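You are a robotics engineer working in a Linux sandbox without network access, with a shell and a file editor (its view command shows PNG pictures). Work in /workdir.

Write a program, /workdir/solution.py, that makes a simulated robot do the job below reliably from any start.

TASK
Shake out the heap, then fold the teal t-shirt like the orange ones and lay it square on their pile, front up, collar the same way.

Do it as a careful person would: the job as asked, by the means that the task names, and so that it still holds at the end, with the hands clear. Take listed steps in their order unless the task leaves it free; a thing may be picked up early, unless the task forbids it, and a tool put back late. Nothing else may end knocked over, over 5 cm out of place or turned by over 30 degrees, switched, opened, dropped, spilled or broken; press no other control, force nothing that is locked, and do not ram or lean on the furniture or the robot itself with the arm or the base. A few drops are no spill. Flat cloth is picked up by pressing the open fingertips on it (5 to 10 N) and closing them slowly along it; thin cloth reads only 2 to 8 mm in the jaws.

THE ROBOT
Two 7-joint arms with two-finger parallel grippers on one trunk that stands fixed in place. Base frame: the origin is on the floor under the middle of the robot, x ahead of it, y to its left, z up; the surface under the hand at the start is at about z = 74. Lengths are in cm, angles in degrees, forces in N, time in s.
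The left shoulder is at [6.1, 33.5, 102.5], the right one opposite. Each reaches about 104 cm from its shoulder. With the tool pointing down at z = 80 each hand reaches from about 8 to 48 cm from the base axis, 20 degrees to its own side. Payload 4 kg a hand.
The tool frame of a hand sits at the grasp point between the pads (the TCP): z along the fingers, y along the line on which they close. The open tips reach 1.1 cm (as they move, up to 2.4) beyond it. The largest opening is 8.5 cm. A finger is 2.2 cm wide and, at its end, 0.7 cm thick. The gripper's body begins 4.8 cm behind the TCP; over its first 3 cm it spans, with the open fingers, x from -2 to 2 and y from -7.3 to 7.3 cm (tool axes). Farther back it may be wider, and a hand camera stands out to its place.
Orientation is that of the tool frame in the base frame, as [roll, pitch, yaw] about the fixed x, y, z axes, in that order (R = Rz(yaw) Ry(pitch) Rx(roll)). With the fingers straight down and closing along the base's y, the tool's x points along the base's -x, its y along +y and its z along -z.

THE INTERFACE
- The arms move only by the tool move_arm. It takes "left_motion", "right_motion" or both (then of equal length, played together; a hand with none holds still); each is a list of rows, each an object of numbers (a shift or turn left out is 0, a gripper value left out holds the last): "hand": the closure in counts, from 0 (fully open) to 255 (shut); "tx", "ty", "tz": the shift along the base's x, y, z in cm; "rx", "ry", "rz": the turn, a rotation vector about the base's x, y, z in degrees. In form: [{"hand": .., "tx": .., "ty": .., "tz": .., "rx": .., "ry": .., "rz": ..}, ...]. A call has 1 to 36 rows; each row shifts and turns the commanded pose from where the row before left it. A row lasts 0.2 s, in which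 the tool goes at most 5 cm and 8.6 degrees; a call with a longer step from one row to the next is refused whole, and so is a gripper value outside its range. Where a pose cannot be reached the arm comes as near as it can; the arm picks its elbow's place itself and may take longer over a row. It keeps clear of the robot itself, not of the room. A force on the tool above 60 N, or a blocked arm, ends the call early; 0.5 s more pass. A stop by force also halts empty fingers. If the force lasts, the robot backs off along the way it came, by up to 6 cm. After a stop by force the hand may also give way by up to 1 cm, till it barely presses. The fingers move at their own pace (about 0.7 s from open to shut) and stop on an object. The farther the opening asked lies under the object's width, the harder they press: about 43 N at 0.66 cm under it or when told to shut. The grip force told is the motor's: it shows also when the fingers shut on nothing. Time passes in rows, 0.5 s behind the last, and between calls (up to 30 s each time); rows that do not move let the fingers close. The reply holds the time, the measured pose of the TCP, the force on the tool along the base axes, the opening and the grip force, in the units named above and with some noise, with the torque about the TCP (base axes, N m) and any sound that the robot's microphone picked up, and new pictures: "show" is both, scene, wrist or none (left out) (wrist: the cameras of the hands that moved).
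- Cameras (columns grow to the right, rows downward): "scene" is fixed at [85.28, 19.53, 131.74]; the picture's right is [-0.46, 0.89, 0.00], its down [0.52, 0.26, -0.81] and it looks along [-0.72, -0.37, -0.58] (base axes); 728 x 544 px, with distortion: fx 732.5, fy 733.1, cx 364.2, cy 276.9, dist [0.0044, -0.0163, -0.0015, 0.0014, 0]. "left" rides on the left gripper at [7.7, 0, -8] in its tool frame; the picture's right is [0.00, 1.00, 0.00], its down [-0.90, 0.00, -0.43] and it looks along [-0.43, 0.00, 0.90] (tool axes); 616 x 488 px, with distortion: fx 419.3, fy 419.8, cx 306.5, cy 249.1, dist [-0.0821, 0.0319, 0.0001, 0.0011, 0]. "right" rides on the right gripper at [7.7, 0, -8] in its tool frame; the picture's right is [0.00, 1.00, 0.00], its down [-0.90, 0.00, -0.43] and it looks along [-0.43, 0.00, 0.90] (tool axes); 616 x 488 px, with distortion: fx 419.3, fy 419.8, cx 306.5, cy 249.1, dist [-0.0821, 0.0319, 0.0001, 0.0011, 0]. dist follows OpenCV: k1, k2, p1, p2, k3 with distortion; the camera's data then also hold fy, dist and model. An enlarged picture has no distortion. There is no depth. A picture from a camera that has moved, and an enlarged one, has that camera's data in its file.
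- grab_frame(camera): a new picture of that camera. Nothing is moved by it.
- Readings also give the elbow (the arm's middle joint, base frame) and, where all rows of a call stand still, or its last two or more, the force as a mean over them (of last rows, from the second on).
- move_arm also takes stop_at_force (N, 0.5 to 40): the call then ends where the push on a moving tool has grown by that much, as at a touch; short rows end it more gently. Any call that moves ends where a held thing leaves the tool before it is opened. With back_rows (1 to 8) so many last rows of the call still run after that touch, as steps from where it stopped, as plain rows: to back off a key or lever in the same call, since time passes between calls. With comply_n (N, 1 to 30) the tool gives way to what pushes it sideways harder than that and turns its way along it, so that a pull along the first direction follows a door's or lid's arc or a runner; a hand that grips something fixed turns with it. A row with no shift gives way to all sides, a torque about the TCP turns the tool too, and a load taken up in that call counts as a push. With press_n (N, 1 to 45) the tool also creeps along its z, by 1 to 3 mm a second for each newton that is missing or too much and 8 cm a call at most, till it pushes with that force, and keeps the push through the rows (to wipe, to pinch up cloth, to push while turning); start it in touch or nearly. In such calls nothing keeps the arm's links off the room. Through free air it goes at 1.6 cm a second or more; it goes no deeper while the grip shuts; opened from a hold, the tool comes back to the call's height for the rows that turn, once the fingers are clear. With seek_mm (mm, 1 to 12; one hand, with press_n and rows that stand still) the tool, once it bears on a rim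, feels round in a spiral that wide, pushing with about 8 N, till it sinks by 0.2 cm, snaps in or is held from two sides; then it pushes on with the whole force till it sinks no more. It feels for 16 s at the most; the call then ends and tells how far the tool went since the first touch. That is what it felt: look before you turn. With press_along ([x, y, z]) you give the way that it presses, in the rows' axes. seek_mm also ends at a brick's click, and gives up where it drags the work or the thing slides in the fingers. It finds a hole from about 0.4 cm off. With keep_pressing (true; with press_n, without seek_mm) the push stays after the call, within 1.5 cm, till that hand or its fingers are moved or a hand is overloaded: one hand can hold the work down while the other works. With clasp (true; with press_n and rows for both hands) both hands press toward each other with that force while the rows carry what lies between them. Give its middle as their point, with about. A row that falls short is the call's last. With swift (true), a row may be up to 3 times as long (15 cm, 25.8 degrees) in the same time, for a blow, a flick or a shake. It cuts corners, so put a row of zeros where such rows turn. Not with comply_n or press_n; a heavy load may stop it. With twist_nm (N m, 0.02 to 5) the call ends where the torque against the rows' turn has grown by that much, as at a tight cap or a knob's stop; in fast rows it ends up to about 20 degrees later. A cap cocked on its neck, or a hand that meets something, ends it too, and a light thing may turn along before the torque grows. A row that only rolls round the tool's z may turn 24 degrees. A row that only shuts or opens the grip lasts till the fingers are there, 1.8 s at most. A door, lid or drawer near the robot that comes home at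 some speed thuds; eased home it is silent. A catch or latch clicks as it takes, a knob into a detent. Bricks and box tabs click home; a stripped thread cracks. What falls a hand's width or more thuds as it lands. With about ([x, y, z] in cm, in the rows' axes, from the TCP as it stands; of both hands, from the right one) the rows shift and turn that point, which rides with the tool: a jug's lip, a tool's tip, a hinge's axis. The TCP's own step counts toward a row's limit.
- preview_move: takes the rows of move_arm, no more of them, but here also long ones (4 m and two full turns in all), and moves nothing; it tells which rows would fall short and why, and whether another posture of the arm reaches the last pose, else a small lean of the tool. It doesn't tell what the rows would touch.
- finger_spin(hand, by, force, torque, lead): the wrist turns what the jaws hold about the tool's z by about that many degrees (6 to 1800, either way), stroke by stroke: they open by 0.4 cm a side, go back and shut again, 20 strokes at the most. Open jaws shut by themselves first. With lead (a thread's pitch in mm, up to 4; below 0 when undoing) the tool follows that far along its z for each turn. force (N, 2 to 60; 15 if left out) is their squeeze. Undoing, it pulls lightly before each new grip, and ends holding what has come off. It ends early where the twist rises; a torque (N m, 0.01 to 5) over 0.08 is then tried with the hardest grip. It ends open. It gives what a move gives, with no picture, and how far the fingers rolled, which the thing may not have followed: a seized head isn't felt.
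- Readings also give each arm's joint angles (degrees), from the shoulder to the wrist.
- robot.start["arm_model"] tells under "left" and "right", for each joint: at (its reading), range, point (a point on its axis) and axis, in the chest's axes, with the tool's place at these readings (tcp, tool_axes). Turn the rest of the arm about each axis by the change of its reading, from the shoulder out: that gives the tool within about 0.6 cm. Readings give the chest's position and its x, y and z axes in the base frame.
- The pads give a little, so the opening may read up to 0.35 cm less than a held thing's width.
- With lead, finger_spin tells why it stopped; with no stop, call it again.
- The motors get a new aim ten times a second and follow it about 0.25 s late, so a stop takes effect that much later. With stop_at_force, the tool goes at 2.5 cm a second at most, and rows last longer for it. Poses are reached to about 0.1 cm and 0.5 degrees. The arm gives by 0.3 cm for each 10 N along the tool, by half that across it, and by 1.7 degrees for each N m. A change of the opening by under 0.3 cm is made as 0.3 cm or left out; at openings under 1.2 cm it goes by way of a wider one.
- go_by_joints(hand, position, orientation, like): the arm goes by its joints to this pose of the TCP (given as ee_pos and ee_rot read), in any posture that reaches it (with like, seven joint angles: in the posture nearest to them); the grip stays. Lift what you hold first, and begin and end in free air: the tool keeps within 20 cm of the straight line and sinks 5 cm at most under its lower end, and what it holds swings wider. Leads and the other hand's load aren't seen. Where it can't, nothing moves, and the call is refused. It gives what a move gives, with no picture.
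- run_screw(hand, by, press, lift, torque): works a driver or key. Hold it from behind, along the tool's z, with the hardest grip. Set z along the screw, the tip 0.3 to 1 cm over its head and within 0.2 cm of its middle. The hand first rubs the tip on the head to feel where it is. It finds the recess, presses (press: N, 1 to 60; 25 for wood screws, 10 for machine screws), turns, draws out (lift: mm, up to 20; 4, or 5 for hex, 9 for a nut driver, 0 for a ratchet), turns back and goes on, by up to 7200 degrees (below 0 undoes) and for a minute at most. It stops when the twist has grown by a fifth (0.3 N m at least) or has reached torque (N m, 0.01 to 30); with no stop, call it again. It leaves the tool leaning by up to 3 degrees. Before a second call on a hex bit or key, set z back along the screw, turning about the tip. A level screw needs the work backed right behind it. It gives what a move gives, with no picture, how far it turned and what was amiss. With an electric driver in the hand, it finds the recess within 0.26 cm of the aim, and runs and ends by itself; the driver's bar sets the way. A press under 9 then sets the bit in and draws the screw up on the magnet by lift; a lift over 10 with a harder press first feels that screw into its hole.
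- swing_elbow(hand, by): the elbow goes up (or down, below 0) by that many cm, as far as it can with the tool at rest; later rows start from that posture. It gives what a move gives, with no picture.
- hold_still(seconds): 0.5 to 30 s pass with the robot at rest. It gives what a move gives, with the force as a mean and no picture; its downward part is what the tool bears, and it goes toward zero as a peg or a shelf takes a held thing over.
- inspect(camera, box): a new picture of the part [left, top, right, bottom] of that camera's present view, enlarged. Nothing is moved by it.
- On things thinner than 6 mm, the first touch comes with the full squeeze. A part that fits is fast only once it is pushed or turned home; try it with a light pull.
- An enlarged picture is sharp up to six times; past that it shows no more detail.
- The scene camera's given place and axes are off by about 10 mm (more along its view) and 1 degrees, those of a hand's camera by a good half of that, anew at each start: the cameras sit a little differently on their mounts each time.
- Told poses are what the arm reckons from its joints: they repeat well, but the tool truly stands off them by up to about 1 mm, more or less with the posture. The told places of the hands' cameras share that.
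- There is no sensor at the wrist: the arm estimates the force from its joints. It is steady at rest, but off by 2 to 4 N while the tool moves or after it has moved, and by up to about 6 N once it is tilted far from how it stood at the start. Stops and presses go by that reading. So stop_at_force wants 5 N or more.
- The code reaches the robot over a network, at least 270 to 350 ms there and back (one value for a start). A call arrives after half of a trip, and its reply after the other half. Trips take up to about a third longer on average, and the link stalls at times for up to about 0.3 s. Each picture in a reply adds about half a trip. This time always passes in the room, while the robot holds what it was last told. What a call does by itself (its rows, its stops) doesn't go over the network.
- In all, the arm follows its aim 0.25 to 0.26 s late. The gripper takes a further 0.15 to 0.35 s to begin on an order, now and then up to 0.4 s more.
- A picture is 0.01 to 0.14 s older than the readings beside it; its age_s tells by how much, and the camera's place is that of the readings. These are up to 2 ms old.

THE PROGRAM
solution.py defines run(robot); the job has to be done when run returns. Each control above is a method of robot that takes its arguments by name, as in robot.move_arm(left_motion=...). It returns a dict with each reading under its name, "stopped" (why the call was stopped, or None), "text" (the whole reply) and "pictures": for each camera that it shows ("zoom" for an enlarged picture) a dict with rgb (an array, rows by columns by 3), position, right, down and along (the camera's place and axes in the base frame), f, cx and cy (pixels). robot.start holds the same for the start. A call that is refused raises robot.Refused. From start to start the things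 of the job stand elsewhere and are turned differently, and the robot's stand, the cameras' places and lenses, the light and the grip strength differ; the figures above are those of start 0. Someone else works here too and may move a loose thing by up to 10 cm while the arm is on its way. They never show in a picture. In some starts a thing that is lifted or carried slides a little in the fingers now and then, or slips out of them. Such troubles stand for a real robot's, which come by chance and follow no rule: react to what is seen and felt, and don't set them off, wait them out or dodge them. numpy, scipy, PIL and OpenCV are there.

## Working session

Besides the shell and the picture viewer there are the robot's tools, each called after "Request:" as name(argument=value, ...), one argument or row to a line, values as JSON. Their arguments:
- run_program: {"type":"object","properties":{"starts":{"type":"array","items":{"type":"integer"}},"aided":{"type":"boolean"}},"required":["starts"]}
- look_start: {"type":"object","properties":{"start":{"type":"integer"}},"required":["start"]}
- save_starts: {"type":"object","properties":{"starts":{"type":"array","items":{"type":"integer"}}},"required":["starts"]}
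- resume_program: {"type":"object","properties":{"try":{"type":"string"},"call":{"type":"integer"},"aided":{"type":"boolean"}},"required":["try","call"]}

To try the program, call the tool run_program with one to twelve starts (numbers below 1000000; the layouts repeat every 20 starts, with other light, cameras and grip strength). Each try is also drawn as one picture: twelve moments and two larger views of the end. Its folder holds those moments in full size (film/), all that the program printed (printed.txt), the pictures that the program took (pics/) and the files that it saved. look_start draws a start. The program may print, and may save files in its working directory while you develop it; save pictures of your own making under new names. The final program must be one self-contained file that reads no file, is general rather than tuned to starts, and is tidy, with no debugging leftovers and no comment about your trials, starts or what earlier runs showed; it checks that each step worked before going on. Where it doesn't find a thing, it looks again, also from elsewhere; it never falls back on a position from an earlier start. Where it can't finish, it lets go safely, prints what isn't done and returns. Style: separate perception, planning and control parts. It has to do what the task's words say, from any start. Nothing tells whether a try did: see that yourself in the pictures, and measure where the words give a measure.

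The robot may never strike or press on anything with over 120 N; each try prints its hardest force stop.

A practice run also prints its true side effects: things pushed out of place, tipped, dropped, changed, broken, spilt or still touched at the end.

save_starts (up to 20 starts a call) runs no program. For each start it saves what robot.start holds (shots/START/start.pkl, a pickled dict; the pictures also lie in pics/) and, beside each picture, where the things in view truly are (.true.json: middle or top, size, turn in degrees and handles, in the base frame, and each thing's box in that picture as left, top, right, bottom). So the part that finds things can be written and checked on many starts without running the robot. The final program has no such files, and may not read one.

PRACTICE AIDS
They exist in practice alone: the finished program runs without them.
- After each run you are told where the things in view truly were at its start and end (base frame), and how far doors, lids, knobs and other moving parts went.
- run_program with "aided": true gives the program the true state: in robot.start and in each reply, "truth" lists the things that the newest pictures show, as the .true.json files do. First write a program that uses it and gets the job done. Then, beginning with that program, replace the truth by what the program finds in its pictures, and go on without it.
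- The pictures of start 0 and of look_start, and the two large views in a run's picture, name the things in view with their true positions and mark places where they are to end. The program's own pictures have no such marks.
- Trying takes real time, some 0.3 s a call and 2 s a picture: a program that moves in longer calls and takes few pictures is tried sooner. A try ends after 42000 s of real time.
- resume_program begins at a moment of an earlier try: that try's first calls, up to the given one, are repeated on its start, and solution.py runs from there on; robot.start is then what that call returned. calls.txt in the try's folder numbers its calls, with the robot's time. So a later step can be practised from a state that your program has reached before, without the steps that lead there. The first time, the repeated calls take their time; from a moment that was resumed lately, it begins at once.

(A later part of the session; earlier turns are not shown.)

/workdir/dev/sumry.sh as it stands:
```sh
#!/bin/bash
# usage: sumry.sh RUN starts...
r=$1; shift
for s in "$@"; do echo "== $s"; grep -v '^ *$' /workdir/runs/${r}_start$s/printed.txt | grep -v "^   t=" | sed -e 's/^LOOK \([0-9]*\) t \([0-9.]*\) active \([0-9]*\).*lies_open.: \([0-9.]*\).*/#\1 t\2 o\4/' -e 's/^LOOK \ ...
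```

```bash
cd /workdir && dev/sumry.sh 021 106 108 110 111 112 114 2>&1 | tail -300
```

```text
== 106
#1 t33.7 o0.19
#2 t38.6 o0.19 DO shake out ok
#3 t70.1 o0.38 DO stretch ok
#4 t102.4 o0.63    fit sc96 at [  8.2 -16.8] a-8.8 body 0.61 extra 5 up False STEP open_lays False DO shake out ok
#5 t135.2 o0.51 DO stretch ok
#6 t165.5 o0.58    fit sc102 at [44.6 -2.9] a-146.7 body 0.41 extra 8 up True DO lay open ok
#7 t197.6 o0.72    fit sc103 at [ 30.2 -19.7] a29.2 body 0.64 extra 5 up False DO lay open ok
#8 t224.7 o0.92    fit sc180 at [ 27.3 -14.4] a20.1 body 0.98 extra 3 up False    edges [16.3 19.8 21.2 19.5 15.7 15.8 15.8 15.7 15.5 15.5 15.5] [18.5 19.8 19.5 19.8 15.9 15.7 15.6 15.6 15.5 15.3 15. ] DO fold a flank ok
#9 t245.1 o0.74    fit sc127 at [ 27.5 -13.8] a21.0 body 0.98 extra 9 up False    edges [10.   9.9  9.8  9.3  9.3  9.3  9.2  8.9  8.5  8.3  8.2] [19.  20.3 19.9 20.2 16.2 16.1 16.  15.9 15.8 15.7 15.4] DO fold a flank ok
#10 t268.9 o0.52    strip [ 28.4 -13.6] 19.1 len 43.2 off -1.2 hem 0.4 [18.8 18.7 18.6 18.2 18.1 18.2 17.9 17.7 17.  16.6 15.6] DO fold in half ok
#11 t293.9 o0.27    packet [ 39.2 -10.5] -159.1 [21.3 18.9] fill 0.93
#12 t300.8 o0.27 DO carry to the pile ok
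#13 t331.2 o0.29
#14 t336.3 o0.29 FINAL True turn -1.0 size [22.6 19.8] over [ 0.1 -0.1 -0.2  1. ] fill 0.90 out 0.7 

== 108
#1 t34.3 o0.21
#2 t39.3 o0.21 DO shake out ok
#3 t77.5 o0.4 DO stretch ok
#4 t109.7 o0.5    fit sc74 at [56.4 -7.5] a177.8 body 0.35 extra 26 up False STEP open_lays False DO shake out ok
#5 t146.8 o0.43 DO stretch ok
#6 t180.0 o0.53    fit sc104 at [48.3 11.5] a-138.4 body 0.38 extra 5 up False x DO lay open ok
#7 t212.3 o0.75    fit sc117 at [ 40.3 -16.1] a80.3 body 0.69 extra 7 up True STEP open_lays False DO shake out ok
#8 t251.3 o0.38 DO stretch ok
#9 t280.6 o0.6    fit sc113 at [43.  16.8] a-125.3 body 0.43 extra 11 up False x DO lay open ok
#10 t318.1 o0.8    fit sc120 at [ 40.3 -15.5] a82.6 body 0.71 extra 8 up False DO lay open ok
#11 t345.1 o0.84    fit sc138 at [29.4 -7.3] a10.8 body 0.74 extra 15 up False DO lay open ok
#12 t376.8 o0.93    fit sc185 at [26.1 -3.4] a3.0 body 0.98 extra 15 up False    edges [18.  19.7 19.8 19.7 16.1 16.2 16.2 16.2 16.1 15.9 15.7] [17.8 19.  20.4 20.7 16.3 16.2 16.  16.  15.8 15.8 15.4] DO fold a flank ok
#13 t400.6 o0.72    fit sc123 at [26.2 -2. ] a1.9 body 0.96 extra 10 up False    edges [8.4 8.3 8.2 8.2 8.4 8.6 8.7 8.8 8.9 8.7 8.6] [18.1 19.6 20.7 21.  16.3 16.2 16.  15.9 15.8 15.7 15. ] DO fold a flank ok
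#14 t425.6 o0.51    strip [27.2 -3.3] 2.0 len 43.2 off -0.6 hem 0.7 [17.9 17.7 17.5 17.5 17.8 17.5 17.5 17.4 17.  16.4 16.1] DO fold in half ok
#15 t450.2 o0.3    packet [37.8 -3. ] -174.5 [24.7 18.4] fill 0.93
#16 t457.7 o0.3 DO carry to the pile ok
#17 t488.2 o0.34
#18 t496.4 o0.34 FINAL False turn 2.3 size [25.8 20.5] over [0.9 0.5 2.2 1.1] fill 0.87 out 2.1 DO shake out ok
#19 t531.1 o0.28 DO stretch ok
#20 t562.7 o0.39    fit sc61 at [ 27.  -26.2] a94.0 body 0.12 extra 6 up False STEP open_lays False DO shake out ok
#21 t597.6 o0.38 DO stretch stretch: stopped in row 15 (right hand): the held thing left the tool; the commanded pose is now the measured one
#22 t626.8 o0.25 STEP stretches False    fit sc45 at [67.9 -5.8] a132.8 body 0.19 extra 34 up False STEP open_lays False DO shake out ok
#23 t663.7 o0.46 DO stretch ok
#24 t694.6 o0.75    fit sc116 at [15.1 -4.7] a-2.4 body 0.66 extra 6 up False STEP open_lays False Not done: dev time limit 

== 110
#1 t33.5 o0.18
#2 t39.5 o0.18 DO shake out ok
#3 t71.5 o0.29 DO stretch ok
#4 t100.6 o0.53    fit sc82 at [24.  23.8] a-68.6 body 0.59 extra 8 up False STEP open_lays False DO shake out ok
#5 t135.1 o0.32 DO stretch ok
#6 t162.1 o0.66    fit sc133 at [46.4 10.9] a-138.0 body 0.45 extra 6 up False x DO lay open ok
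#7 t196.9 o0.89    fit sc148 at [ 47.4 -13.1] a95.7 body 0.72 extra 32 up False DO lay open ok
#8 t229.3 o0.87    fit sc141 at [22.6  1.3] a-4.8 body 0.72 extra 3 up False DO lay open ok
#9 t259.8 o0.91    fit sc182 at [22.9 -2.9] a1.0 body 1.00 extra 19 up False    edges [17.3 18.3 18.6 19.4 16.1 16.1 16.2 16.1 15.9 16.  15.6] [18.  18.9 18.2 18.8 16.3 16.2 16.  15.9 15.7 15.4 15.3] DO fold a flank ok
#10 t279.2 o0.72    fit sc123 at [23.  -2.3] a1.5 body 1.00 extra 14 up False    edges [9.3 8.5 8.5 8.4 8.5 8.4 8.6 8.5 8.5 8.5 8.6] [18.2 19.2 18.3 19.  16.1 16.  16.1 16.  15.7 15.5 15.4] DO fold a flank ok
#11 t301.6 o0.51    strip [24.  -2.9] -0.1 len 43.2 off 0.2 hem 0.4 [18.7 17.6 17.8 18.  18.  17.8 17.8 17.5 17.4 17.  16.8] DO fold in half ok
#12 t322.7 o0.26    packet [35.3 -2.9] -180.0 [21.4 19.4] fill 0.91
#13 t330.4 o0.26 DO carry to the pile ok
#14 t357.0 o0.29
#15 t362.4 o0.29 FINAL True turn -1.1 size [22.3 19.5] over [ 0.8  0.6 -1.3 -0.1] fill 0.92 out 0.9 

== 111
#1 t33.6 o0.18
#2 t38.3 o0.18 DO shake out ok
#3 t71.8 o0.29 DO stretch ok
#4 t102.7 o0.5    fit sc80 at [19.6 26.2] a-68.1 body 0.56 extra 11 up False STEP open_lays False DO shake out ok
#5 t136.6 o0.35 DO stretch ok
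#6 t170.3 o0.65    fit sc132 at [44.8 12.1] a-141.5 body 0.51 extra 5 up False x x DO lay open ok
#7 t202.6 o0.83    fit sc135 at [ 46.3 -13.8] a92.6 body 0.71 extra 6 up False DO lay open ok
#8 t234.1 o0.81    fit sc135 at [24.6  1. ] a-1.2 body 0.72 extra 1 up False DO lay open ok
#9 t265.2 o0.92    fit sc180 at [23.5 -1.7] a2.0 body 1.00 extra 15 up False    edges [17.8 18.9 18.9 18.3 16.  16.1 16.2 16.3 16.1 15.8 15.6] [17.4 18.1 18.6 19.5 16.1 16.2 16.1 16.  15.7 15.6 15.3] DO fold a flank ok
#10 t286.2 o0.71    fit sc120 at [23.7 -1.1] a2.6 body 1.00 extra 11 up False    edges [8.5 8.7 8.6 8.8 9.2 9.3 9.1 9.  8.8 8.8 8.7] [17.5 18.6 19.3 19.7 16.  16.1 16.1 16.  15.7 15.6 15.3] DO fold a flank ok
#11 t309.4 o0.53    strip [24.1 -2.5] 3.7 len 43.6 off 0.0 hem -0.2 [18.3 18.3 18.1 18.2 18.4 18.3 18.2 18.1 17.6 17.3 17. ] DO fold in half ok
#12 t331.5 o0.26    packet [34.8 -1.7] -169.2 [21.1 18.8] fill 0.95
#13 t339.7 o0.26 DO carry to the pile ok
#14 t364.2 o0.28
#15 t372.4 o0.28 FINAL True turn 1.2 size [22.6 18.1] over [-0.2  0.  -0.1 -0.8] fill 0.94 out 0.4 

== 112
#1 t32.9 o0.19
#2 t37.8 o0.19 DO shake out ok
#3 t71.9 o0.38 DO stretch ok
#4 t101.0 o0.69    fit sc101 at [ 38.2 -24.3] a114.8 body 0.28 extra 8 up False x DO lay open ok
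#5 t137.9 o0.78    fit sc118 at [23.3 -8.9] a23.8 body 0.64 extra 10 up False DO lay open ok
#6 t173.0 o0.9    fit sc171 at [21.7 -4.1] a9.2 body 0.93 extra 4 up False    edges [17.7 19.8 20.1 19.9 15.8 15.8 15.8 15.8 15.8 15.7 15.2] [18.5 18.6 18.4 19.1 15.7 15.6 15.6 15.6 15.5 15.2 14.2] DO fold a flank ok
#7 t196.1 o0.72    fit sc118 at [21.8 -3. ] a9.0 body 0.93 extra 10 up False    edges [8.5 8.6 8.7 8.6 8.9 9.  9.1 9.1 9.1 8.7 8.3] [19.1 19.5 19.2 19.9 16.2 16.1 16.  15.9 15.8 15.6 14.6] DO fold a flank ok
#8 t217.7 o0.51    strip [22.5 -4.2] 9.8 len 42.9 off -0.6 hem 0.4 [17.2 17.3 17.2 17.3 17.5 17.7 17.8 17.8 17.5 16.3 16. ] DO fold in half ok
#9 t240.3 o0.27    packet [33.1 -2.2] -165.8 [22.2 18.3] fill 0.91
#10 t245.7 o0.27 DO carry to the pile ok
#11 t273.8 o0.29
#12 t279.0 o0.29 FINAL True turn 4.8 size [23.7 18.6] over [ 0.4  1.2 -0.2 -0.2] fill 0.92 out 0.4 

== 114
#1 t34.3 o0.19
#2 t40.9 o0.19 DO shake out ok
#3 t73.6 o0.37 DO stretch ok
#4 t103.6 o0.66    fit sc99 at [ 40.8 -23.9] a110.9 body 0.28 extra 7 up False DO lay open ok
#5 t137.1 o0.84    fit sc127 at [22.2 -5.3] a15.6 body 0.59 extra 6 up False DO lay open ok
#6 t171.6 o0.9    fit sc170 at [21.7 -1.8] a4.4 body 0.90 extra 2 up False DO lay open ok
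#7 t202.3 o0.92    fit sc177 at [24.1 -3.2] a8.4 body 0.99 extra 4 up False    edges [18.5 20.4 20.9 20.4 16.1 15.9 16.  15.9 16.  15.9 14.8] [19.4 21.  21.3 19.9 15.9 16.  16.  16.  16.  16.  15.8] DO fold a flank ok
#8 t226.0 o0.74    fit sc130 at [24.  -2.4] a8.6 body 1.00 extra 7 up False    edges [9.5 9.4 8.8 8.8 9.2 9.2 9.3 9.2 9.2 9.  8.4] [19.5 21.9 22.  21.  16.3 16.3 16.2 16.1 16.  15.7 15.4] DO fold a flank ok
#9 t249.6 o0.53    strip [24.7 -3.2] 8.3 len 43.3 off -0.1 hem -0.1 [19.4 19.1 18.6 18.3 18.5 18.2 18.2 18.  17.6 16.9 16.6] DO fold in half ok
#10 t275.1 o0.27    packet [35.7 -1.6] -174.1 [21.5 19.7] fill 0.92
#11 t283.0 o0.27 DO carry to the pile ok
#12 t311.1 o0.3
#13 t318.9 o0.3 FINAL False turn -0.0 size [23.1 20.9] over [ 0.4  1.2 -0.2  0.8] fill 0.86 out 1.5 DO shake out ok
#14 t355.3 o0.31 DO stretch ok
#15 t386.1 o0.59    fit sc91 at [ 26.2 -29. ] a76.8 body 0.47 extra 4 up False DO lay open ok
#16 t420.4 o0.82    fit sc138 at [20.7 -3.6] a9.9 body 0.72 extra 6 up False DO lay open ok
#17 t448.6 o0.88    fit sc137 at [23.9 -4.5] a7.5 body 0.74 extra 2 up False DO lay open ok
#18 t482.6 o0.94    fit sc193 at [21.  -3.9] a7.8 body 1.00 extra 17 up False    edges [18.6 19.9 19.7 19.8 16.  16.  16.  16.  16.1 16.  15.7] [19.1 20.6 20.4 20.5 16.3 16.2 16.2 16.1 15.9 15.8 15.2] DO fold a flank ok
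#19 t505.8 o0.74    fit sc129 at [21.4 -3. ] a7.7 body 1.00 extra 8 up False    edges [8.9 8.8 8.6 8.6 8.8 8.7 8.7 8.6 8.7 8.7 8.9] [19.2 21.1 20.9 20.8 16.4 16.1 16.1 16.  15.7 15.6 14.8] DO fold a flank ok
#20 t527.0 o0.51    strip [22.3 -4. ] 7.5 len 43.0 off -0.7 hem 0.4 [18.1 18.2 17.7 17.6 17.6 17.6 17.5 17.3 16.9 16.9 16.5] DO fold in half ok
#21 t552.6 o0.27    packet [33.3 -2.5] -170.5 [22.1 18.6] fill 0.92
#22 t559.5 o0.27 DO carry to the pile ok
#23 t587.4 o0.29
#24 t595.4 o0.29 FINAL True turn -4.2 size [23.5 19.3] over [ 0.7 -0.2 -0.1  0.6] fill 0.87 out 1.1 
```

```bash
cd /workdir && ls; ls src dev; wc -l src/*; cat src/a_head*.py; cat src/b_perception*.py
```

```text
__pycache__
dev
pics
runs
shots
solution.py
src
start0
dev:
allflow.sh
allflow.txt
base.py
build.sh
calib.py
common.py
e1.py
e2.py
e3.py
fix004.pkl
flow.py
k1.py
kin.py
layouts.py
lib.py
lib2.py
looks.py
m0.png
m1.png
m2.png
m3.png
mkset.py
mock.py
mont.py
mounts004.pkl
old
pics.py
samples.pkl
states.pkl
sumry.sh
t_arm.py
t_elbow.py
t_final.py
t_fit.py
t_flat.py
t_hold.py
t_ik.py
t_ik2.py
t_lays.py
t_per.py
t_place.py
t_plan.py
t_post.py
t_reach.py
t_room.py
t_top.py
t_top2.py
t_tub.py
t_zoom.py
tail.py
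v.png
v1.png
variant.py
vis.py
why.py
x1.py
x2.py
xb.sh
xbase.py
xtest.py

src:
a_head.py
b_perception.py
c_arms.py
d_handlings.py
e_control.py
f_task.py
   88 src/a_head.py
  566 src/b_perception.py
  245 src/c_arms.py
  187 src/d_handlings.py
  158 src/e_control.py
  228 src/f_task.py
 1472 total
"""Shake out a heaped t-shirt, fold it like the ones on the pile and lay it on them.

The shirt is hung up and shaken, spread face down, folded at both sides and then
in half, and carried to the pile. Each step is chosen from fresh pictures of the
two hand cameras, so a step that went wrong is seen and done again.
Lengths are in cm and angles in degrees, in the robot's base frame.
"""
from contextlib import suppress
from dataclasses import dataclass, replace
from itertools import islice, permutations, product

import cv2
import numpy as np
from scipy.optimize import least_squares
from scipy.spatial import cKDTree
from scipy.spatial.transform import Rotation

SIDES = ("left", "right")
OUTWARD = {"left": 1.0, "right": -1.0}
TABLE_Z = 74.0


# ----------------------------------------------------------------------------
# Plane geometry
# ----------------------------------------------------------------------------

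def unit(v):
    v = np.asarray(v, float)
    return v / (np.linalg.norm(v, axis=-1, keepdims=True) + 1e-9)


def heading(v):
    return float(np.degrees(np.arctan2(v[1], v[0])))


def direction(angle):
    return np.array([np.cos(np.radians(angle)), np.sin(np.radians(angle))])


def leftward(v):
    """The vector(s) turned a quarter turn counter-clockwise."""
    v = np.asarray(v, float)
    return np.stack([-v[..., 1], v[..., 0]], axis=-1)


def wrap(angle, half=180.0):
    return (angle + half) % (2 * half) - half


def distance(a, b):
    return np.linalg.norm(np.asarray(a, float) - b, axis=-1)


@dataclass
class Frame:
    """A place and a heading on the table."""
    origin: np.ndarray
    angle: float

    @property
    def axes(self):
        ahead = direction(self.angle)
        return np.array([ahead, leftward(ahead)])

    def to_world(self, points):
        return self.origin + np.asarray(points, float) @ self.axes

    def to_local(self, points):
        return (np.asarray(points, float) - self.origin) @ self.axes.T


def resample(polygon, step):
    """Evenly spaced points round a closed polygon, with their outward normals."""
    ring = np.vstack([polygon, polygon[:1]]).astype(float)
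    if cv2.contourArea(ring.astype(np.float32), oriented=True) < 0:
        ring = ring[::-1]
    along = np.r_[0, np.cumsum(distance(ring[1:], ring[:-1]))]

    def at(s):
        return np.column_stack([np.interp(s % along[-1], along, ring[:, k]) for k in (0, 1)])

    s = np.linspace(0, along[-1], max(8, round(along[-1] / step)), endpoint=False)
    return at(s), -leftward(unit(at(s + 0.6) - at(s - 0.6)))


def rectangle(length, width):
    return np.array([[1, 1], [-1, 1], [-1, -1], [1, -1]]) * [length / 2, width / 2]


# ----------------------------------------------------------------------------
# Perception: cameras
# ----------------------------------------------------------------------------

CELL = 0.2
MAP_ORIGIN = np.array([10.0, -70.0])
MAP_SHAPE = (500, 750)
MAP_POINTS = MAP_ORIGIN + CELL * np.indices(MAP_SHAPE, np.float32).transpose(1, 2, 0)


def camera_axes(picture):
    return np.column_stack([picture["right"], picture["down"], picture["along"]])


def project(picture, points):
    """Pixel column and row of points in a picture; far off it for points out of view."""
    local = (points - picture["position"]).astype(np.float32) @ camera_axes(picture).astype(np.float32)
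    depth = np.maximum(local[..., 2], 0.01)
    x, y = local[..., 0] / depth, local[..., 1] / depth
    r2 = np.minimum(x * x + y * y, 2.0)
    k1, k2, p1, p2, k3 = (float(k) for k in picture["dist"])
    gain = 1 + r2 * (k1 + r2 * (k2 + r2 * k3))
    column = picture["f"] * (x * gain + 2 * p1 * x * y + p2 * (r2 + 2 * x * x)) + picture["cx"]
    row = picture["fy"] * (y * gain + p1 * (r2 + 2 * y * y) + 2 * p2 * x * y) + picture["cy"]
    return np.where(r2 < 2.0, column, -99).astype(np.float32), row.astype(np.float32)


def pixel_rays(picture, pixels):
    """Unit rays through pixels, in the camera's own axes."""
    lens = np.array([[picture["f"], 0, picture["cx"]], [0, picture["fy"], picture["cy"]], [0, 0, 1]])
    flat = cv2.undistortPoints(np.array(pixels, float).reshape(-1, 1, 2), lens, np.array(picture["dist"], float))
    return unit(np.column_stack([flat.reshape(-1, 2), np.ones(len(flat))]))


def remounted(picture, mount):
    """The picture with its camera shifted and turned by a mount correction."""
    axes = camera_axes(picture)
    turned = axes @ Rotation.from_rotvec(mount[3:], degrees=True).as_matrix()
    return dict(picture, position=picture["position"] + axes @ mount[:3],
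                right=turned[:, 0], down=turned[:, 1], along=turned[:, 2])


def finger_zone(picture):
    """The two lower corners of a hand camera's picture, where the open fingers show."""
    height, width = picture["rgb"].shape[:2]
    zone = np.zeros((height, width), np.uint8)
    corner = np.array([[0, 0.70], [0.12, 0.58], [0.33, 0.58], [0.34, 0.80], [0.27, 1], [0, 1]])
    for outline in (corner, [1, 0] + corner * [-1, 1]):
        cv2.fillPoly(zone, [np.round(outline * [width, height]).astype(np.int32)], 1)
    return zone > 0


def match_features(pictures):
    """Pairs of rays to the same spot: both pictures' indices and both rays."""
    sift = cv2.SIFT_create(900, contrastThreshold=0.008)
    found = []
    for index, picture in enumerate(pictures):
        grey = cv2.GaussianBlur(cv2.cvtColor(picture["rgb"], cv2.COLOR_RGB2GRAY), (0, 0), 0.7)
        spots, looks = sift.detectAndCompute(grey, np.uint8(~finger_zone(picture)))
        if len(spots) > 10:
            found.append((index, pixel_rays(picture, [spot.pt for spot in spots]), looks))
    pairs = []
    for n, (i, rays_i, looks_i) in enumerate(found):
        for j, rays_j, looks_j in found[:n]:
            for best, second in cv2.BFMatcher().knnMatch(looks_i, looks_j, k=2):
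                if best.distance < 0.75 * second.distance:
                    pairs.append((i, j, rays_i[best.queryIdx], rays_j[best.trainIdx]))
    return [np.array(column) for column in zip(*pairs)]


def calibrate_mounts(shots):
    """Mount corrections of both hand cameras that make rays to the same spots meet.

    Returns None if the (side, picture) shots don't agree on enough spots.
    """
    matches = match_features([picture for _, picture in shots])
    if not matches:
        return None
    i, j, rays_i, rays_j = matches

    def misses(x):
        mounts = dict(zip(SIDES, x.reshape(2, 6)))
        pictures = [remounted(picture, mounts[side]) for side, picture in shots]
        places = np.array([picture["position"] for picture in pictures])
        axes = np.array([camera_axes(picture) for picture in pictures])
        a, b = np.einsum("nij,nj->ni", axes[i], rays_i), np.einsum("nij,nj->ni", axes[j], rays_j)
        base, normal = places[j] - places[i], np.cross(a, b)
        spread = np.linalg.norm(normal, axis=1) + 1e-9
        reach = np.sum(np.cross(base, b) * normal, axis=1) / spread ** 2
        pixels = 300 * np.sum(base * normal, axis=1) / spread / (np.abs(reach) + 1)
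        height = places[i, 2] + reach * a[:, 2] - TABLE_Z
        return pixels, (spread > 0.12) & (height > -6) & (height < 16)

    x = np.zeros(12)
    for gate in (25.0, 4.0, 1.5):
        pixels, usable = misses(x)
        keep = usable & (np.abs(pixels) < gate)
        x = least_squares(lambda v: np.r_[misses(v)[0][keep], v / 1.2], x, loss="soft_l1", f_scale=gate / 4).x
    if keep.sum() < 100 or np.abs(x).max() > 3:
        return None
    return dict(zip(SIDES, x.reshape(2, 6)))


# ----------------------------------------------------------------------------
# Perception: the table seen from above
# ----------------------------------------------------------------------------

def balanced_colours(rgb):
    """Red, green and blue planes with the colour cast of the grey table taken out."""
    image = cv2.GaussianBlur(rgb, (0, 0), 0.8).astype(np.float32) + 4
    sample = image[::4, ::4].reshape(-1, 3)
    grey = sample[(sample.max(1) < 1.4 * sample.min(1)) & (sample[:, 1] > 70) & (sample.max(1) < 250)]
    if len(grey) > 200:
        cast = np.median(grey, axis=0)
        image *= cast.mean() / cast
    return image.transpose(2, 0, 1)


class Overhead:
    """Hand camera pictures of one moment, projected onto level planes."""

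    def __init__(self, pictures):
        self.pictures = list(pictures)
        self.layers = [self._classify(picture) for picture in self.pictures]
        self._maps = {}

    @staticmethod
    def _classify(picture):
        r, g, b = balanced_colours(picture["rgb"])
        layers = {
            "teal": (g > 1.3 * r) & (b < 1.22 * g) & (b > 0.72 * g) & (g > 22),
            "yellow": (g > 0.78 * r) & (g > 1.75 * b) & (r > 0.85 * g) & (g > 80),
            "orange": (r > 1.42 * g) & (r > 2.0 * b) & (r > 45),
            "warm": (r > 1.12 * g) & (r > 1.5 * b) & (r > 60),
        }
        layers["seen"] = ~finger_zone(picture) | layers["teal"] | layers["yellow"] | layers["warm"]
        layers = {name: layer.astype(np.float32) for name, layer in layers.items()}
        layers["shade"] = np.log(r + g + b)
        return layers

    def planes(self, name, height):
        """One layer of every picture, as it falls on the plane so high above the table."""
        if height not in self._maps:
            points = np.dstack([MAP_POINTS, np.full(MAP_SHAPE, TABLE_Z + height, np.float32)])
            self._maps[height] = [project(picture, points) for picture in self.pictures]
        return np.array([cv2.remap(layers[name], *pixels, cv2.INTER_LINEAR)
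                         for layers, pixels in zip(self.layers, self._maps[height])])

    def seen(self, height):
        return self.planes("seen", height) > 0.99

    def mask(self, names, height):
        """Where every camera that sees the spot finds one of these colours."""
        seen = self.seen(height)
        found = sum(self.planes(name, height) for name in names) > 0.5
        return (found | ~seen).all(axis=0) & found.any(axis=0)

    def ridges(self, height):
        """How much brighter than their surroundings thin lines on a plane are, away from the shirt."""
        seen = self.seen(height) & (self.planes("teal", height) < 0.5)
        seen = np.array([cv2.erode(np.uint8(plane), np.ones((9, 9), np.uint8)) for plane in seen])
        disc = cv2.getStructuringElement(cv2.MORPH_ELLIPSE, (11, 11))
        lines = [cv2.morphologyEx(cv2.GaussianBlur(shade, (0, 0), 1.0), cv2.MORPH_TOPHAT, disc)
                 for shade in self.planes("shade", height)]
        return (lines * seen).max(axis=0)


def cells(points):
    index = np.round((np.asarray(points) - MAP_ORIGIN) / CELL).astype(int)
    return np.clip(index[..., 0], 0, MAP_SHAPE[0] - 1), np.clip(index[..., 1], 0, MAP_SHAPE[1] - 1)


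def painted(*polygons):
    mask = np.zeros(MAP_SHAPE, np.uint8)
    for polygon in polygons:
        corners = np.round(8 * (polygon - MAP_ORIGIN)[:, ::-1] / CELL).astype(np.int32)
        cv2.fillPoly(mask, [corners], 1, shift=3)
    return mask > 0


@dataclass
class Patch:
    """The largest connected piece of a mask, with its holes filled."""
    mask: np.ndarray
    outline: np.ndarray
    normals: np.ndarray

    @classmethod
    def largest(cls, mask, least_area):
        mask = cv2.morphologyEx(np.uint8(mask), cv2.MORPH_CLOSE, np.ones((3, 3), np.uint8))
        mask = cv2.morphologyEx(mask, cv2.MORPH_OPEN, np.ones((3, 3), np.uint8))
        contours, _ = cv2.findContours(mask, cv2.RETR_EXTERNAL, cv2.CHAIN_APPROX_NONE)
        contour = max(contours, key=cv2.contourArea, default=None)
        if contour is None or cv2.contourArea(contour) * CELL ** 2 < least_area:
            return None
        polygon = MAP_ORIGIN + CELL * contour[:, 0, ::-1]
        return cls(painted(polygon), *resample(polygon, 0.4))

    @property
    def area(self):
        return self.mask.sum() * CELL ** 2

    @property
    def points(self):
        return MAP_POINTS[self.mask].astype(float)

    @property
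    def centre(self):
        return self.points.mean(axis=0)

    @property
    def innermost(self):
        depth = cv2.distanceTransform(np.uint8(self.mask), cv2.DIST_L2, 5)
        return MAP_POINTS.reshape(-1, 2)[depth.argmax()].astype(float)


def find_cloth(view, height=0.4):
    """The teal shirt; its yellow print counts as part of it."""
    teal = view.mask(["teal"], height)
    near = cv2.dilate(np.uint8(teal), np.ones((15, 15), np.uint8)) > 0
    return Patch.largest(teal | (view.mask(["teal", "yellow"], height) & near), 60)


def find_print(view, patch, height):
    """The middle of the yellow print on a patch, or None if little of it shows."""
    yellow = Patch.largest(view.mask(["yellow"], height) & patch.mask, 4)
    return None if yellow is None else yellow.centre


def find_table_edge(view):
    """x of the table's near edge: the farthest line across with the robot's dark foot before it."""
    shade, seen = view.planes("shade", 0.0), view.seen(0.0)
    rise = np.where(seen[:, 4:] & seen[:, :-4], shade[:, 4:] - shade[:, :-4], 0).max(axis=0)
    across = np.abs(MAP_POINTS[0, :, 1]) < 14
    x = MAP_POINTS[2:-2, 0, 0]
    found = x[((rise[:, across] > 0.25).mean(axis=1) > 0.75) & (x < 38)]
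    return float(found[-1]) - 0.3 if len(found) else None


@dataclass
class Box:
    """A rectangle on the table, and how high the thing on it is."""
    frame: Frame
    size: np.ndarray
    height: float = 0.0

    @classmethod
    def around(cls, points, height=0.0):
        """The smallest box round points, headed along its length."""
        centre, size, angle = cv2.minAreaRect(np.float32(points))
        return cls(Frame(np.array(centre), angle + 90 * (size[1] > size[0])), np.array(sorted(size)[::-1]), height)

    def headed(self, angle):
        """The same box with the side that is nearest to a heading as its length."""
        quarters = round(wrap(angle - self.frame.angle) / 90)
        return Box(Frame(self.frame.origin, wrap(self.frame.angle + 90 * quarters)), np.roll(self.size, quarters), self.height)

    @property
    def corners(self):
        return self.frame.to_world(rectangle(*self.size))

    def gap(self, xy, height=0.0):
        """Distance of points from the box; below zero inside it."""
< truncated lines 437-443 >
...5


def find_tub(view):
    """The tub, from the straight parts of its bright rim; None if no rim is found."""
    ridges = np.clip(view.ridges(TUB_HEIGHT) / 0.05 - 0.3, 0, 1)
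    ridges = cv2.GaussianBlur(ridges, (0, 0), 1.5)
    rim = resample(rectangle(*(TUB_SIZE - 0.8)), 1.2)[0]
    rim = rim[distance(np.abs(rim), np.abs(rim).max(axis=0)) > 3]
    centres = np.stack(np.meshgrid(np.arange(40, 86, 0.6), np.arange(-58, -14, 0.6)), axis=-1).reshape(-1, 2)
    best, place = 0.0, None
    for angle in np.arange(-60, 61, 2.0):
        score = ridges[cells(centres[:, None] + Frame(np.zeros(2), angle).to_world(rim))].mean(axis=1)
        if score.max() > best:
            best, place = score.max(), Frame(centres[score.argmax()], angle)
    return Box(place, TUB_SIZE, TUB_HEIGHT) if best > 0.3 else None


PILE_HEIGHT, BOARD_HEIGHT = 4.8, 0.9
FOLDED_SIZE, FOLDED_HEIGHT = np.array([22.9, 18.9]), 2.0


def find_coloured(view, colour, height):
    """What shows of the board ("warm") or the pile ("orange") on the plane of its top."""
    return Patch.largest(view.mask([colour, "yellow"], height) & (MAP_POINTS[..., 0] > 15), 80)


def folded_shirt(view, patch, height):
    """Box of a folded shirt, headed from its print to its collar; None if no print shows."""
    box, sun = Box.around(patch.outline, height), find_print(view, patch, height)
    return None if sun is None else box.headed(heading(box.frame.origin - sun))


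def find_pile(view):
    """The top shirt of the orange pile; None if not all of it shows."""
    top = find_coloured(view, "orange", PILE_HEIGHT - 0.8)
    pile = top and folded_shirt(view, top, PILE_HEIGHT)
    return replace(pile, size=FOLDED_SIZE) if pile and np.abs(pile.size - FOLDED_SIZE).max() < 2.5 else None


def sticking_out(cloth, box):
    """How far any part reaches beyond the straight run of the packet's two sides and its fold."""
    outline, normals = box.frame.to_local(cloth.outline), cloth.normals @ box.frame.axes.T
    return max((outline @ way).max() - np.median((outline @ way)[normals @ way > 0.8]) for way in ([0, 1], [0, -1], [-1, 0]))


def lies_square_on(pile, view):
    """Whether the teal shirt covers the pile neatly and edge to edge, print up and collar the same way."""
    height = pile.height + FOLDED_HEIGHT
    cloth = find_cloth(view, height)
    shirt = cloth and folded_shirt(view, cloth, height)
    if not shirt or abs(wrap(shirt.frame.angle - pile.frame.angle)) > 8 or cloth.area < 0.84 * shirt.size.prod():
        return False
    outline = pile.frame.to_local(cloth.outline)
    overhang = np.array([outline.max(axis=0), -outline.min(axis=0)]) - pile.size / 2
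    uncovered = view.mask(["orange"], pile.height - 0.8) & (shirt.gap(MAP_POINTS) > 2.5)
    return (np.abs(overhang).max() < 2.0 and np.abs(shirt.size - pile.size).max() < 2.2
            and sticking_out(cloth, shirt) < 1.35 and Patch.largest(uncovered, 15) is None)


class Room:
    """What stands round the work place, as last seen."""

    def __init__(self):
        self.table_edge = None
        self.things = {}

    def update(self, view):
        tub = find_tub(view)
        if tub:
            self.things["tub"] = tub
        for colour, height in (("warm", BOARD_HEIGHT), ("orange", PILE_HEIGHT)):
            patch, known = find_coloured(view, colour, height), self.things.get(colour)
            if patch and (known is None or np.mean(known.gap(patch.outline) > 1.2) > 0.1):
                self.things[colour] = Box.around(patch.outline, height)

    @property
    def wall(self):
        """The y that the table surely reaches to on the right."""
        return min(-43.0, self.things["tub"].corners[:, 1].min()) if "tub" in self.things else -43.0

    def clearance(self, balls, without=()):
        """Free room round each ball (x, y, height above the table, radius)."""
        gaps = [box.gap(balls[..., :2], balls[..., 2]) for name, box in self.things.items() if name not in without]
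        return np.min([*gaps, balls[..., 1] - self.wall], axis=0) - balls[..., 3]


# ----------------------------------------------------------------------------
# Perception: the shirt's shape
# ----------------------------------------------------------------------------

# The flat shirt in its own frame: from the collar's tips down to the hem, and sideways.
SHIRT_LENGTH, HALF_WIDTH = 43.4, 15.9
TOP_EDGE = np.array([[1.7, 0], [1.3, 3.2], [0, 5.4], [1.2, 6.6], [4.6, 13.1], [10.5, 24.7]])
HALF_OUTLINE = np.array([*TOP_EDGE, [19.6, 20.4], [18.6, HALF_WIDTH], [SHIRT_LENGTH, HALF_WIDTH]])
SHIRT_OUTLINE = np.vstack([HALF_OUTLINE, HALF_OUTLINE[:0:-1] * [1, -1]])
SHIRT_POINTS, SHIRT_NORMALS = resample(SHIRT_OUTLINE, 0.8)
TELLING = np.where(SHIRT_POINTS[:, 0] < 4.6, 1.6, 1.0)
ON_BODY = (np.abs(SHIRT_POINTS[:, 1]) < 13.1) | (SHIRT_POINTS[:, 0] > 22)
CUFF = np.array([13.5, 23.3])
SEAM_END = np.array([SHIRT_LENGTH - 2.5, HALF_WIDTH])
FLANKS = (1, -1)
OPEN_AREA = 1050.0      # a shirt that covers less is doubled over


def mirrored(point, flank):
    """A point of the shirt on its flank +1 or -1."""
    return np.asarray(point, float) * [1, flank]


def on_top_edge(sideways):
    return np.array([np.interp(abs(sideways), TOP_EDGE[:, 1], TOP_EDGE[:, 0]), sideways])


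def edge_point(cloth, near, outward, span):
    """Where the line through a point leaves the cloth, if within span of that point."""
    line = near + np.arange(span, -span, -0.1)[:, None] * direction(outward)
    inside = cloth.mask[cells(line)]
    return None if inside[0] or not inside.any() else line[inside.argmax()]


def edge_points(cloth, frame, spots, outward, span):
    """The edge points near spots of a frame, along a heading in that frame; None unless all are there."""
    edges = [edge_point(cloth, near, frame.angle + outward, span) for near in frame.to_world(spots)]
    return None if any(edge is None for edge in edges) else np.array(edges)


def tip_at(cloth, point):
    """The nearest point of the cloth's outline and the heading in which it sticks out."""
    tip, points = cloth.outline[distance(cloth.outline, point).argmin()], cloth.points
    return tip, heading(tip - points[distance(points, tip) < 4].mean(axis=0))


def find_tips(cloth, used):
    """Points that stick out of the cloth, with their headings; those far out and far from used spots first."""
    fresh = np.min([np.full(len(cloth.outline), 15.0), *(distance(cloth.outline, spot) for spot in used)], axis=0)
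    tips = []
    for tip in cloth.outline[np.argsort(-distance(cloth.outline, cloth.centre) - fresh)]:
        if all(distance(tip, other) > 6 for other, _ in tips):
            tips.append(tip_at(cloth, tip))
    return tips


def find_ends(cloth):
    """The two tips of the cloth that lie farthest apart."""
    apart = distance(cloth.outline[:, None], cloth.outline)
    return [tip_at(cloth, cloth.outline[index]) for index in np.unravel_index(apart.argmax(), apart.shape)]


@dataclass
class Hold:
    """Two points of the top edge or of the hem, from which the shirt will hang open."""
    spots: np.ndarray       # in the shirt's own frame
    edges: np.ndarray       # on the table
    outward: float          # heading out of the cloth there

    @property
    def sense(self):
        """+1 at the hem, -1 at the top edge."""
        return np.sign(self.spots[0, 0] - SHIRT_LENGTH / 2)


class ShirtFit:
    """The flat shirt's outline laid over the part of the cloth's outline that it matches."""

    def __init__(self, cloth, frame, folded_flank=0):
        self.cloth, self.frame = cloth, frame
        self.tree = cKDTree(np.hstack([cloth.outline, 1.5 * cloth.normals]))
        self.unfolded = folded_flank * SHIRT_POINTS[:, 1] < 7
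        for reach in (3.0, 2.0, 1.4, 1.0, 0.8, 0.8):
            self.frame = self._aligned(self.frame, TELLING * self.unfolded, reach)
        self.gaps = self._nearest(self.frame)[0]
        covered = (painted(self.frame.to_world(SHIRT_OUTLINE)) & cloth.mask).sum() * CELL ** 2
        self.outside = cloth.area - covered
        self.score = 0.8 * np.exp(-(self.gaps / 1.1) ** 2) @ (TELLING * self.unfolded) + 0.04 * covered

    @classmethod
    def best(cls, cloth, folded_flank=0):
        """Try the outline at all places along the cloth's own, and keep the best."""
        tree = cKDTree(np.hstack([cloth.outline, 2.5 * cloth.normals]))
        points, normals = SHIRT_POINTS[::4], SHIRT_NORMALS[::4]
        frames = []
        for i, j in product(range(0, len(cloth.outline), 5), range(0, len(points), 2)):
            frame = Frame(np.zeros(2), heading(cloth.normals[i]) - heading(normals[j]))
            frames.append(Frame(cloth.outline[i] - frame.to_world(points[j]), frame.angle))
        laid = np.array([np.hstack([f.to_world(points), 2.5 * normals @ f.axes]) for f in frames])
        gaps = tree.query(laid, distance_upper_bound=4.0)[0]
        starts = []
        for index in np.argsort(-np.exp(-(gaps / 2.0) ** 2) @ TELLING[::4])[:200]:
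            frame = frames[index]
            if all(distance(frame.origin, f.origin) > 3 or abs(wrap(frame.angle - f.angle)) > 12 for f in starts):
                starts.append(frame)
        return max((cls(cloth, frame, folded_flank) for frame in starts[:20]), key=lambda fit: fit.score)

    def _nearest(self, frame):
        return self.tree.query(np.hstack([frame.to_world(SHIRT_POINTS), 1.5 * SHIRT_NORMALS @ frame.axes]))

    def _aligned(self, frame, weights, reach):
        gaps, index = self._nearest(frame)
        points, normals = frame.to_world(SHIRT_POINTS), self.cloth.normals[index]
        weights = weights * np.exp(-(gaps / reach) ** 2) + 1e-9
        pivot = np.average(points, axis=0, weights=weights)
        rows = np.column_stack([normals, np.sum(leftward(points - pivot) * normals, axis=1)])
        errors = np.sum((self.cloth.outline[index] - points) * normals, axis=1)
        step = np.linalg.solve((rows.T * weights) @ rows + np.diag([0.3, 0.3, 30]), (rows.T * weights) @ errors)
        turn = Frame(pivot + step[:2], np.degrees(step[2]))
        return Frame(turn.to_world(frame.origin - pivot), wrap(frame.angle + turn.angle))

    def _shoulder(self, flank):
        """A point of the top edge near one shoulder, with cloth on both sides of it; None if there is none.

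        A shirt that is doubled over may have its hem on the shoulder, so a sleeve that lies out is taken instead.
        """
        sleeve_lies_out = np.mean(self.gaps[flank * SHIRT_POINTS[:, 1] > 18] < 1.2) > 0.6
        for out in np.arange(18.0 if sleeve_lies_out and self.cloth.area < OPEN_AREA else 15.0, 8.5, -1.0):
            spots = [on_top_edge(flank * (out + more)) for more in (0, -1.5, 1.5)]
            edges = edge_points(self.cloth, self.frame, spots, 180, 6.0)
            if edges is not None and np.ptp(self.frame.to_local(edges)[:, 0]) < 3:
                return edges[0]
        return None

    def top_hold(self):
        """The hold on both shoulders, if enough of the shirt's shape shows to tell where they are."""
        edges = [self._shoulder(flank) for flank in FLANKS]
        if self.score < 72 + max(0, self.outside - 25) or self.cloth.area < 640 or any(edge is None for edge in edges):
            return None
        return Hold(self.frame.to_local(edges), np.array(edges), self.frame.angle + 180)

    def hem_hold(self):
        """The hold on both ends of the hem, if it lies free."""
        local = self.frame.to_local(self.cloth.outline)
        left, right = (self.cloth.outline[(local @ [1, flank]).argmax()] for flank in FLANKS)
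        hem, reach = Frame((left + right) / 2, heading(left - right) - 90), distance(left, right) / 2 - 1.4
        across = np.linspace([0, reach], [0, -reach], 7)
        edges = edge_points(self.cloth, hem, across, 0, 3.0)
        body = self.cloth.mask[painted(hem.to_world(rectangle(20, 2 * reach) - [11, 0]))].mean()
        beside = self.cloth.mask[painted(hem.to_world(rectangle(14, 60) - [7, 0]))].sum() * CELL ** 2 / 14
        if edges is None or not 10.9 < reach < 15.9 or body < 0.88 or beside > 2 * HALF_WIDTH + 2 or self.cloth.area < 780:
            return None
        return Hold(across[[0, -1]] + [SHIRT_LENGTH, 0], edges[[0, -1]], hem.angle)

    @property
    def body_is_flat(self):
        """Whether collar, sides and hem are those of the shirt lying open, as far as it isn't folded."""
        return np.mean(self.gaps[ON_BODY & self.unfolded] < 1.4) > 0.92 and self.outside < 70

    def flank_edges(self, flank):
        """Edge points on the sleeve and by the hem of an open flank, or None."""
        outward = self.frame.angle + 90 * flank
        edges = [edge_point(self.cloth, self.frame.to_world(mirrored(spot, flank)), outward, span)
                 for spot, span in ((CUFF, 9.0), (SEAM_END, 2.5))]
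        return None if any(edge is None for edge in edges) else np.array(edges)

    def sleeve_reach(self):
        """How far out the shorter-looking sleeve lies."""
        return min(side_edge(self.cloth, self.frame, flank)[2] for flank in FLANKS)


STATIONS = np.arange(6.5, SHIRT_LENGTH - 1, 3.5)


def side_edge(cloth, frame, flank):
    """How far out the cloth reaches on one flank, at the stations from shoulder to hem."""
    down, sideways = frame.to_local(cloth.outline).T
    return np.array([(flank * sideways[np.abs(down - station) < 1]).max(initial=0) for station in STATIONS])


@dataclass
class Strip:
    """The shirt with both flanks folded in. Its frame lies at the collar's tips, on its upper half's middle line."""
    frame: Frame
    length: float
    widths: np.ndarray
    collar_offset: float
    hem_offset: float

    @classmethod
    def of(cls, cloth, angle):
        """Measure a strip that runs about along a heading from its collar."""
        frame, upper = Box.around(cloth.outline).frame, STATIONS < 0.65 * SHIRT_LENGTH
        frame = Frame(frame.origin, angle + wrap(frame.angle - angle, 90))
        for _ in range(3):
            frame = Frame(frame.to_world([frame.to_local(cloth.outline)[:, 0].min(), 0]), frame.angle)
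            left, right = (side_edge(cloth, frame, flank) for flank in FLANKS)
            slope, offset = np.polyfit(STATIONS[upper], (left - right)[upper] / 2, 1)
            frame = Frame(frame.to_world([0, offset]), frame.angle + np.degrees(slope))
        down, sideways = frame.to_local(cloth.outline).T
        tips = [sideways[half][down[half].argmin()] for half in (sideways > 0, sideways < 0)]
        return cls(frame, np.median(down[down > down.max() - 2.5]), left + right, np.mean(tips), (left - right)[-1] / 2)

    @property
    def is_even(self):
        """Whether it is straight and about as wide as a folded shirt, with the collar in its middle."""
        excess = self.widths - FOLDED_SIZE[1]
        return (excess.max() < 2.0 and excess[:6].min() > -2.2 and excess.min() > -4.5
                and abs(self.length - SHIRT_LENGTH) < 3 and abs(self.collar_offset) < 1.8 and abs(self.hem_offset) < 2.2)
```

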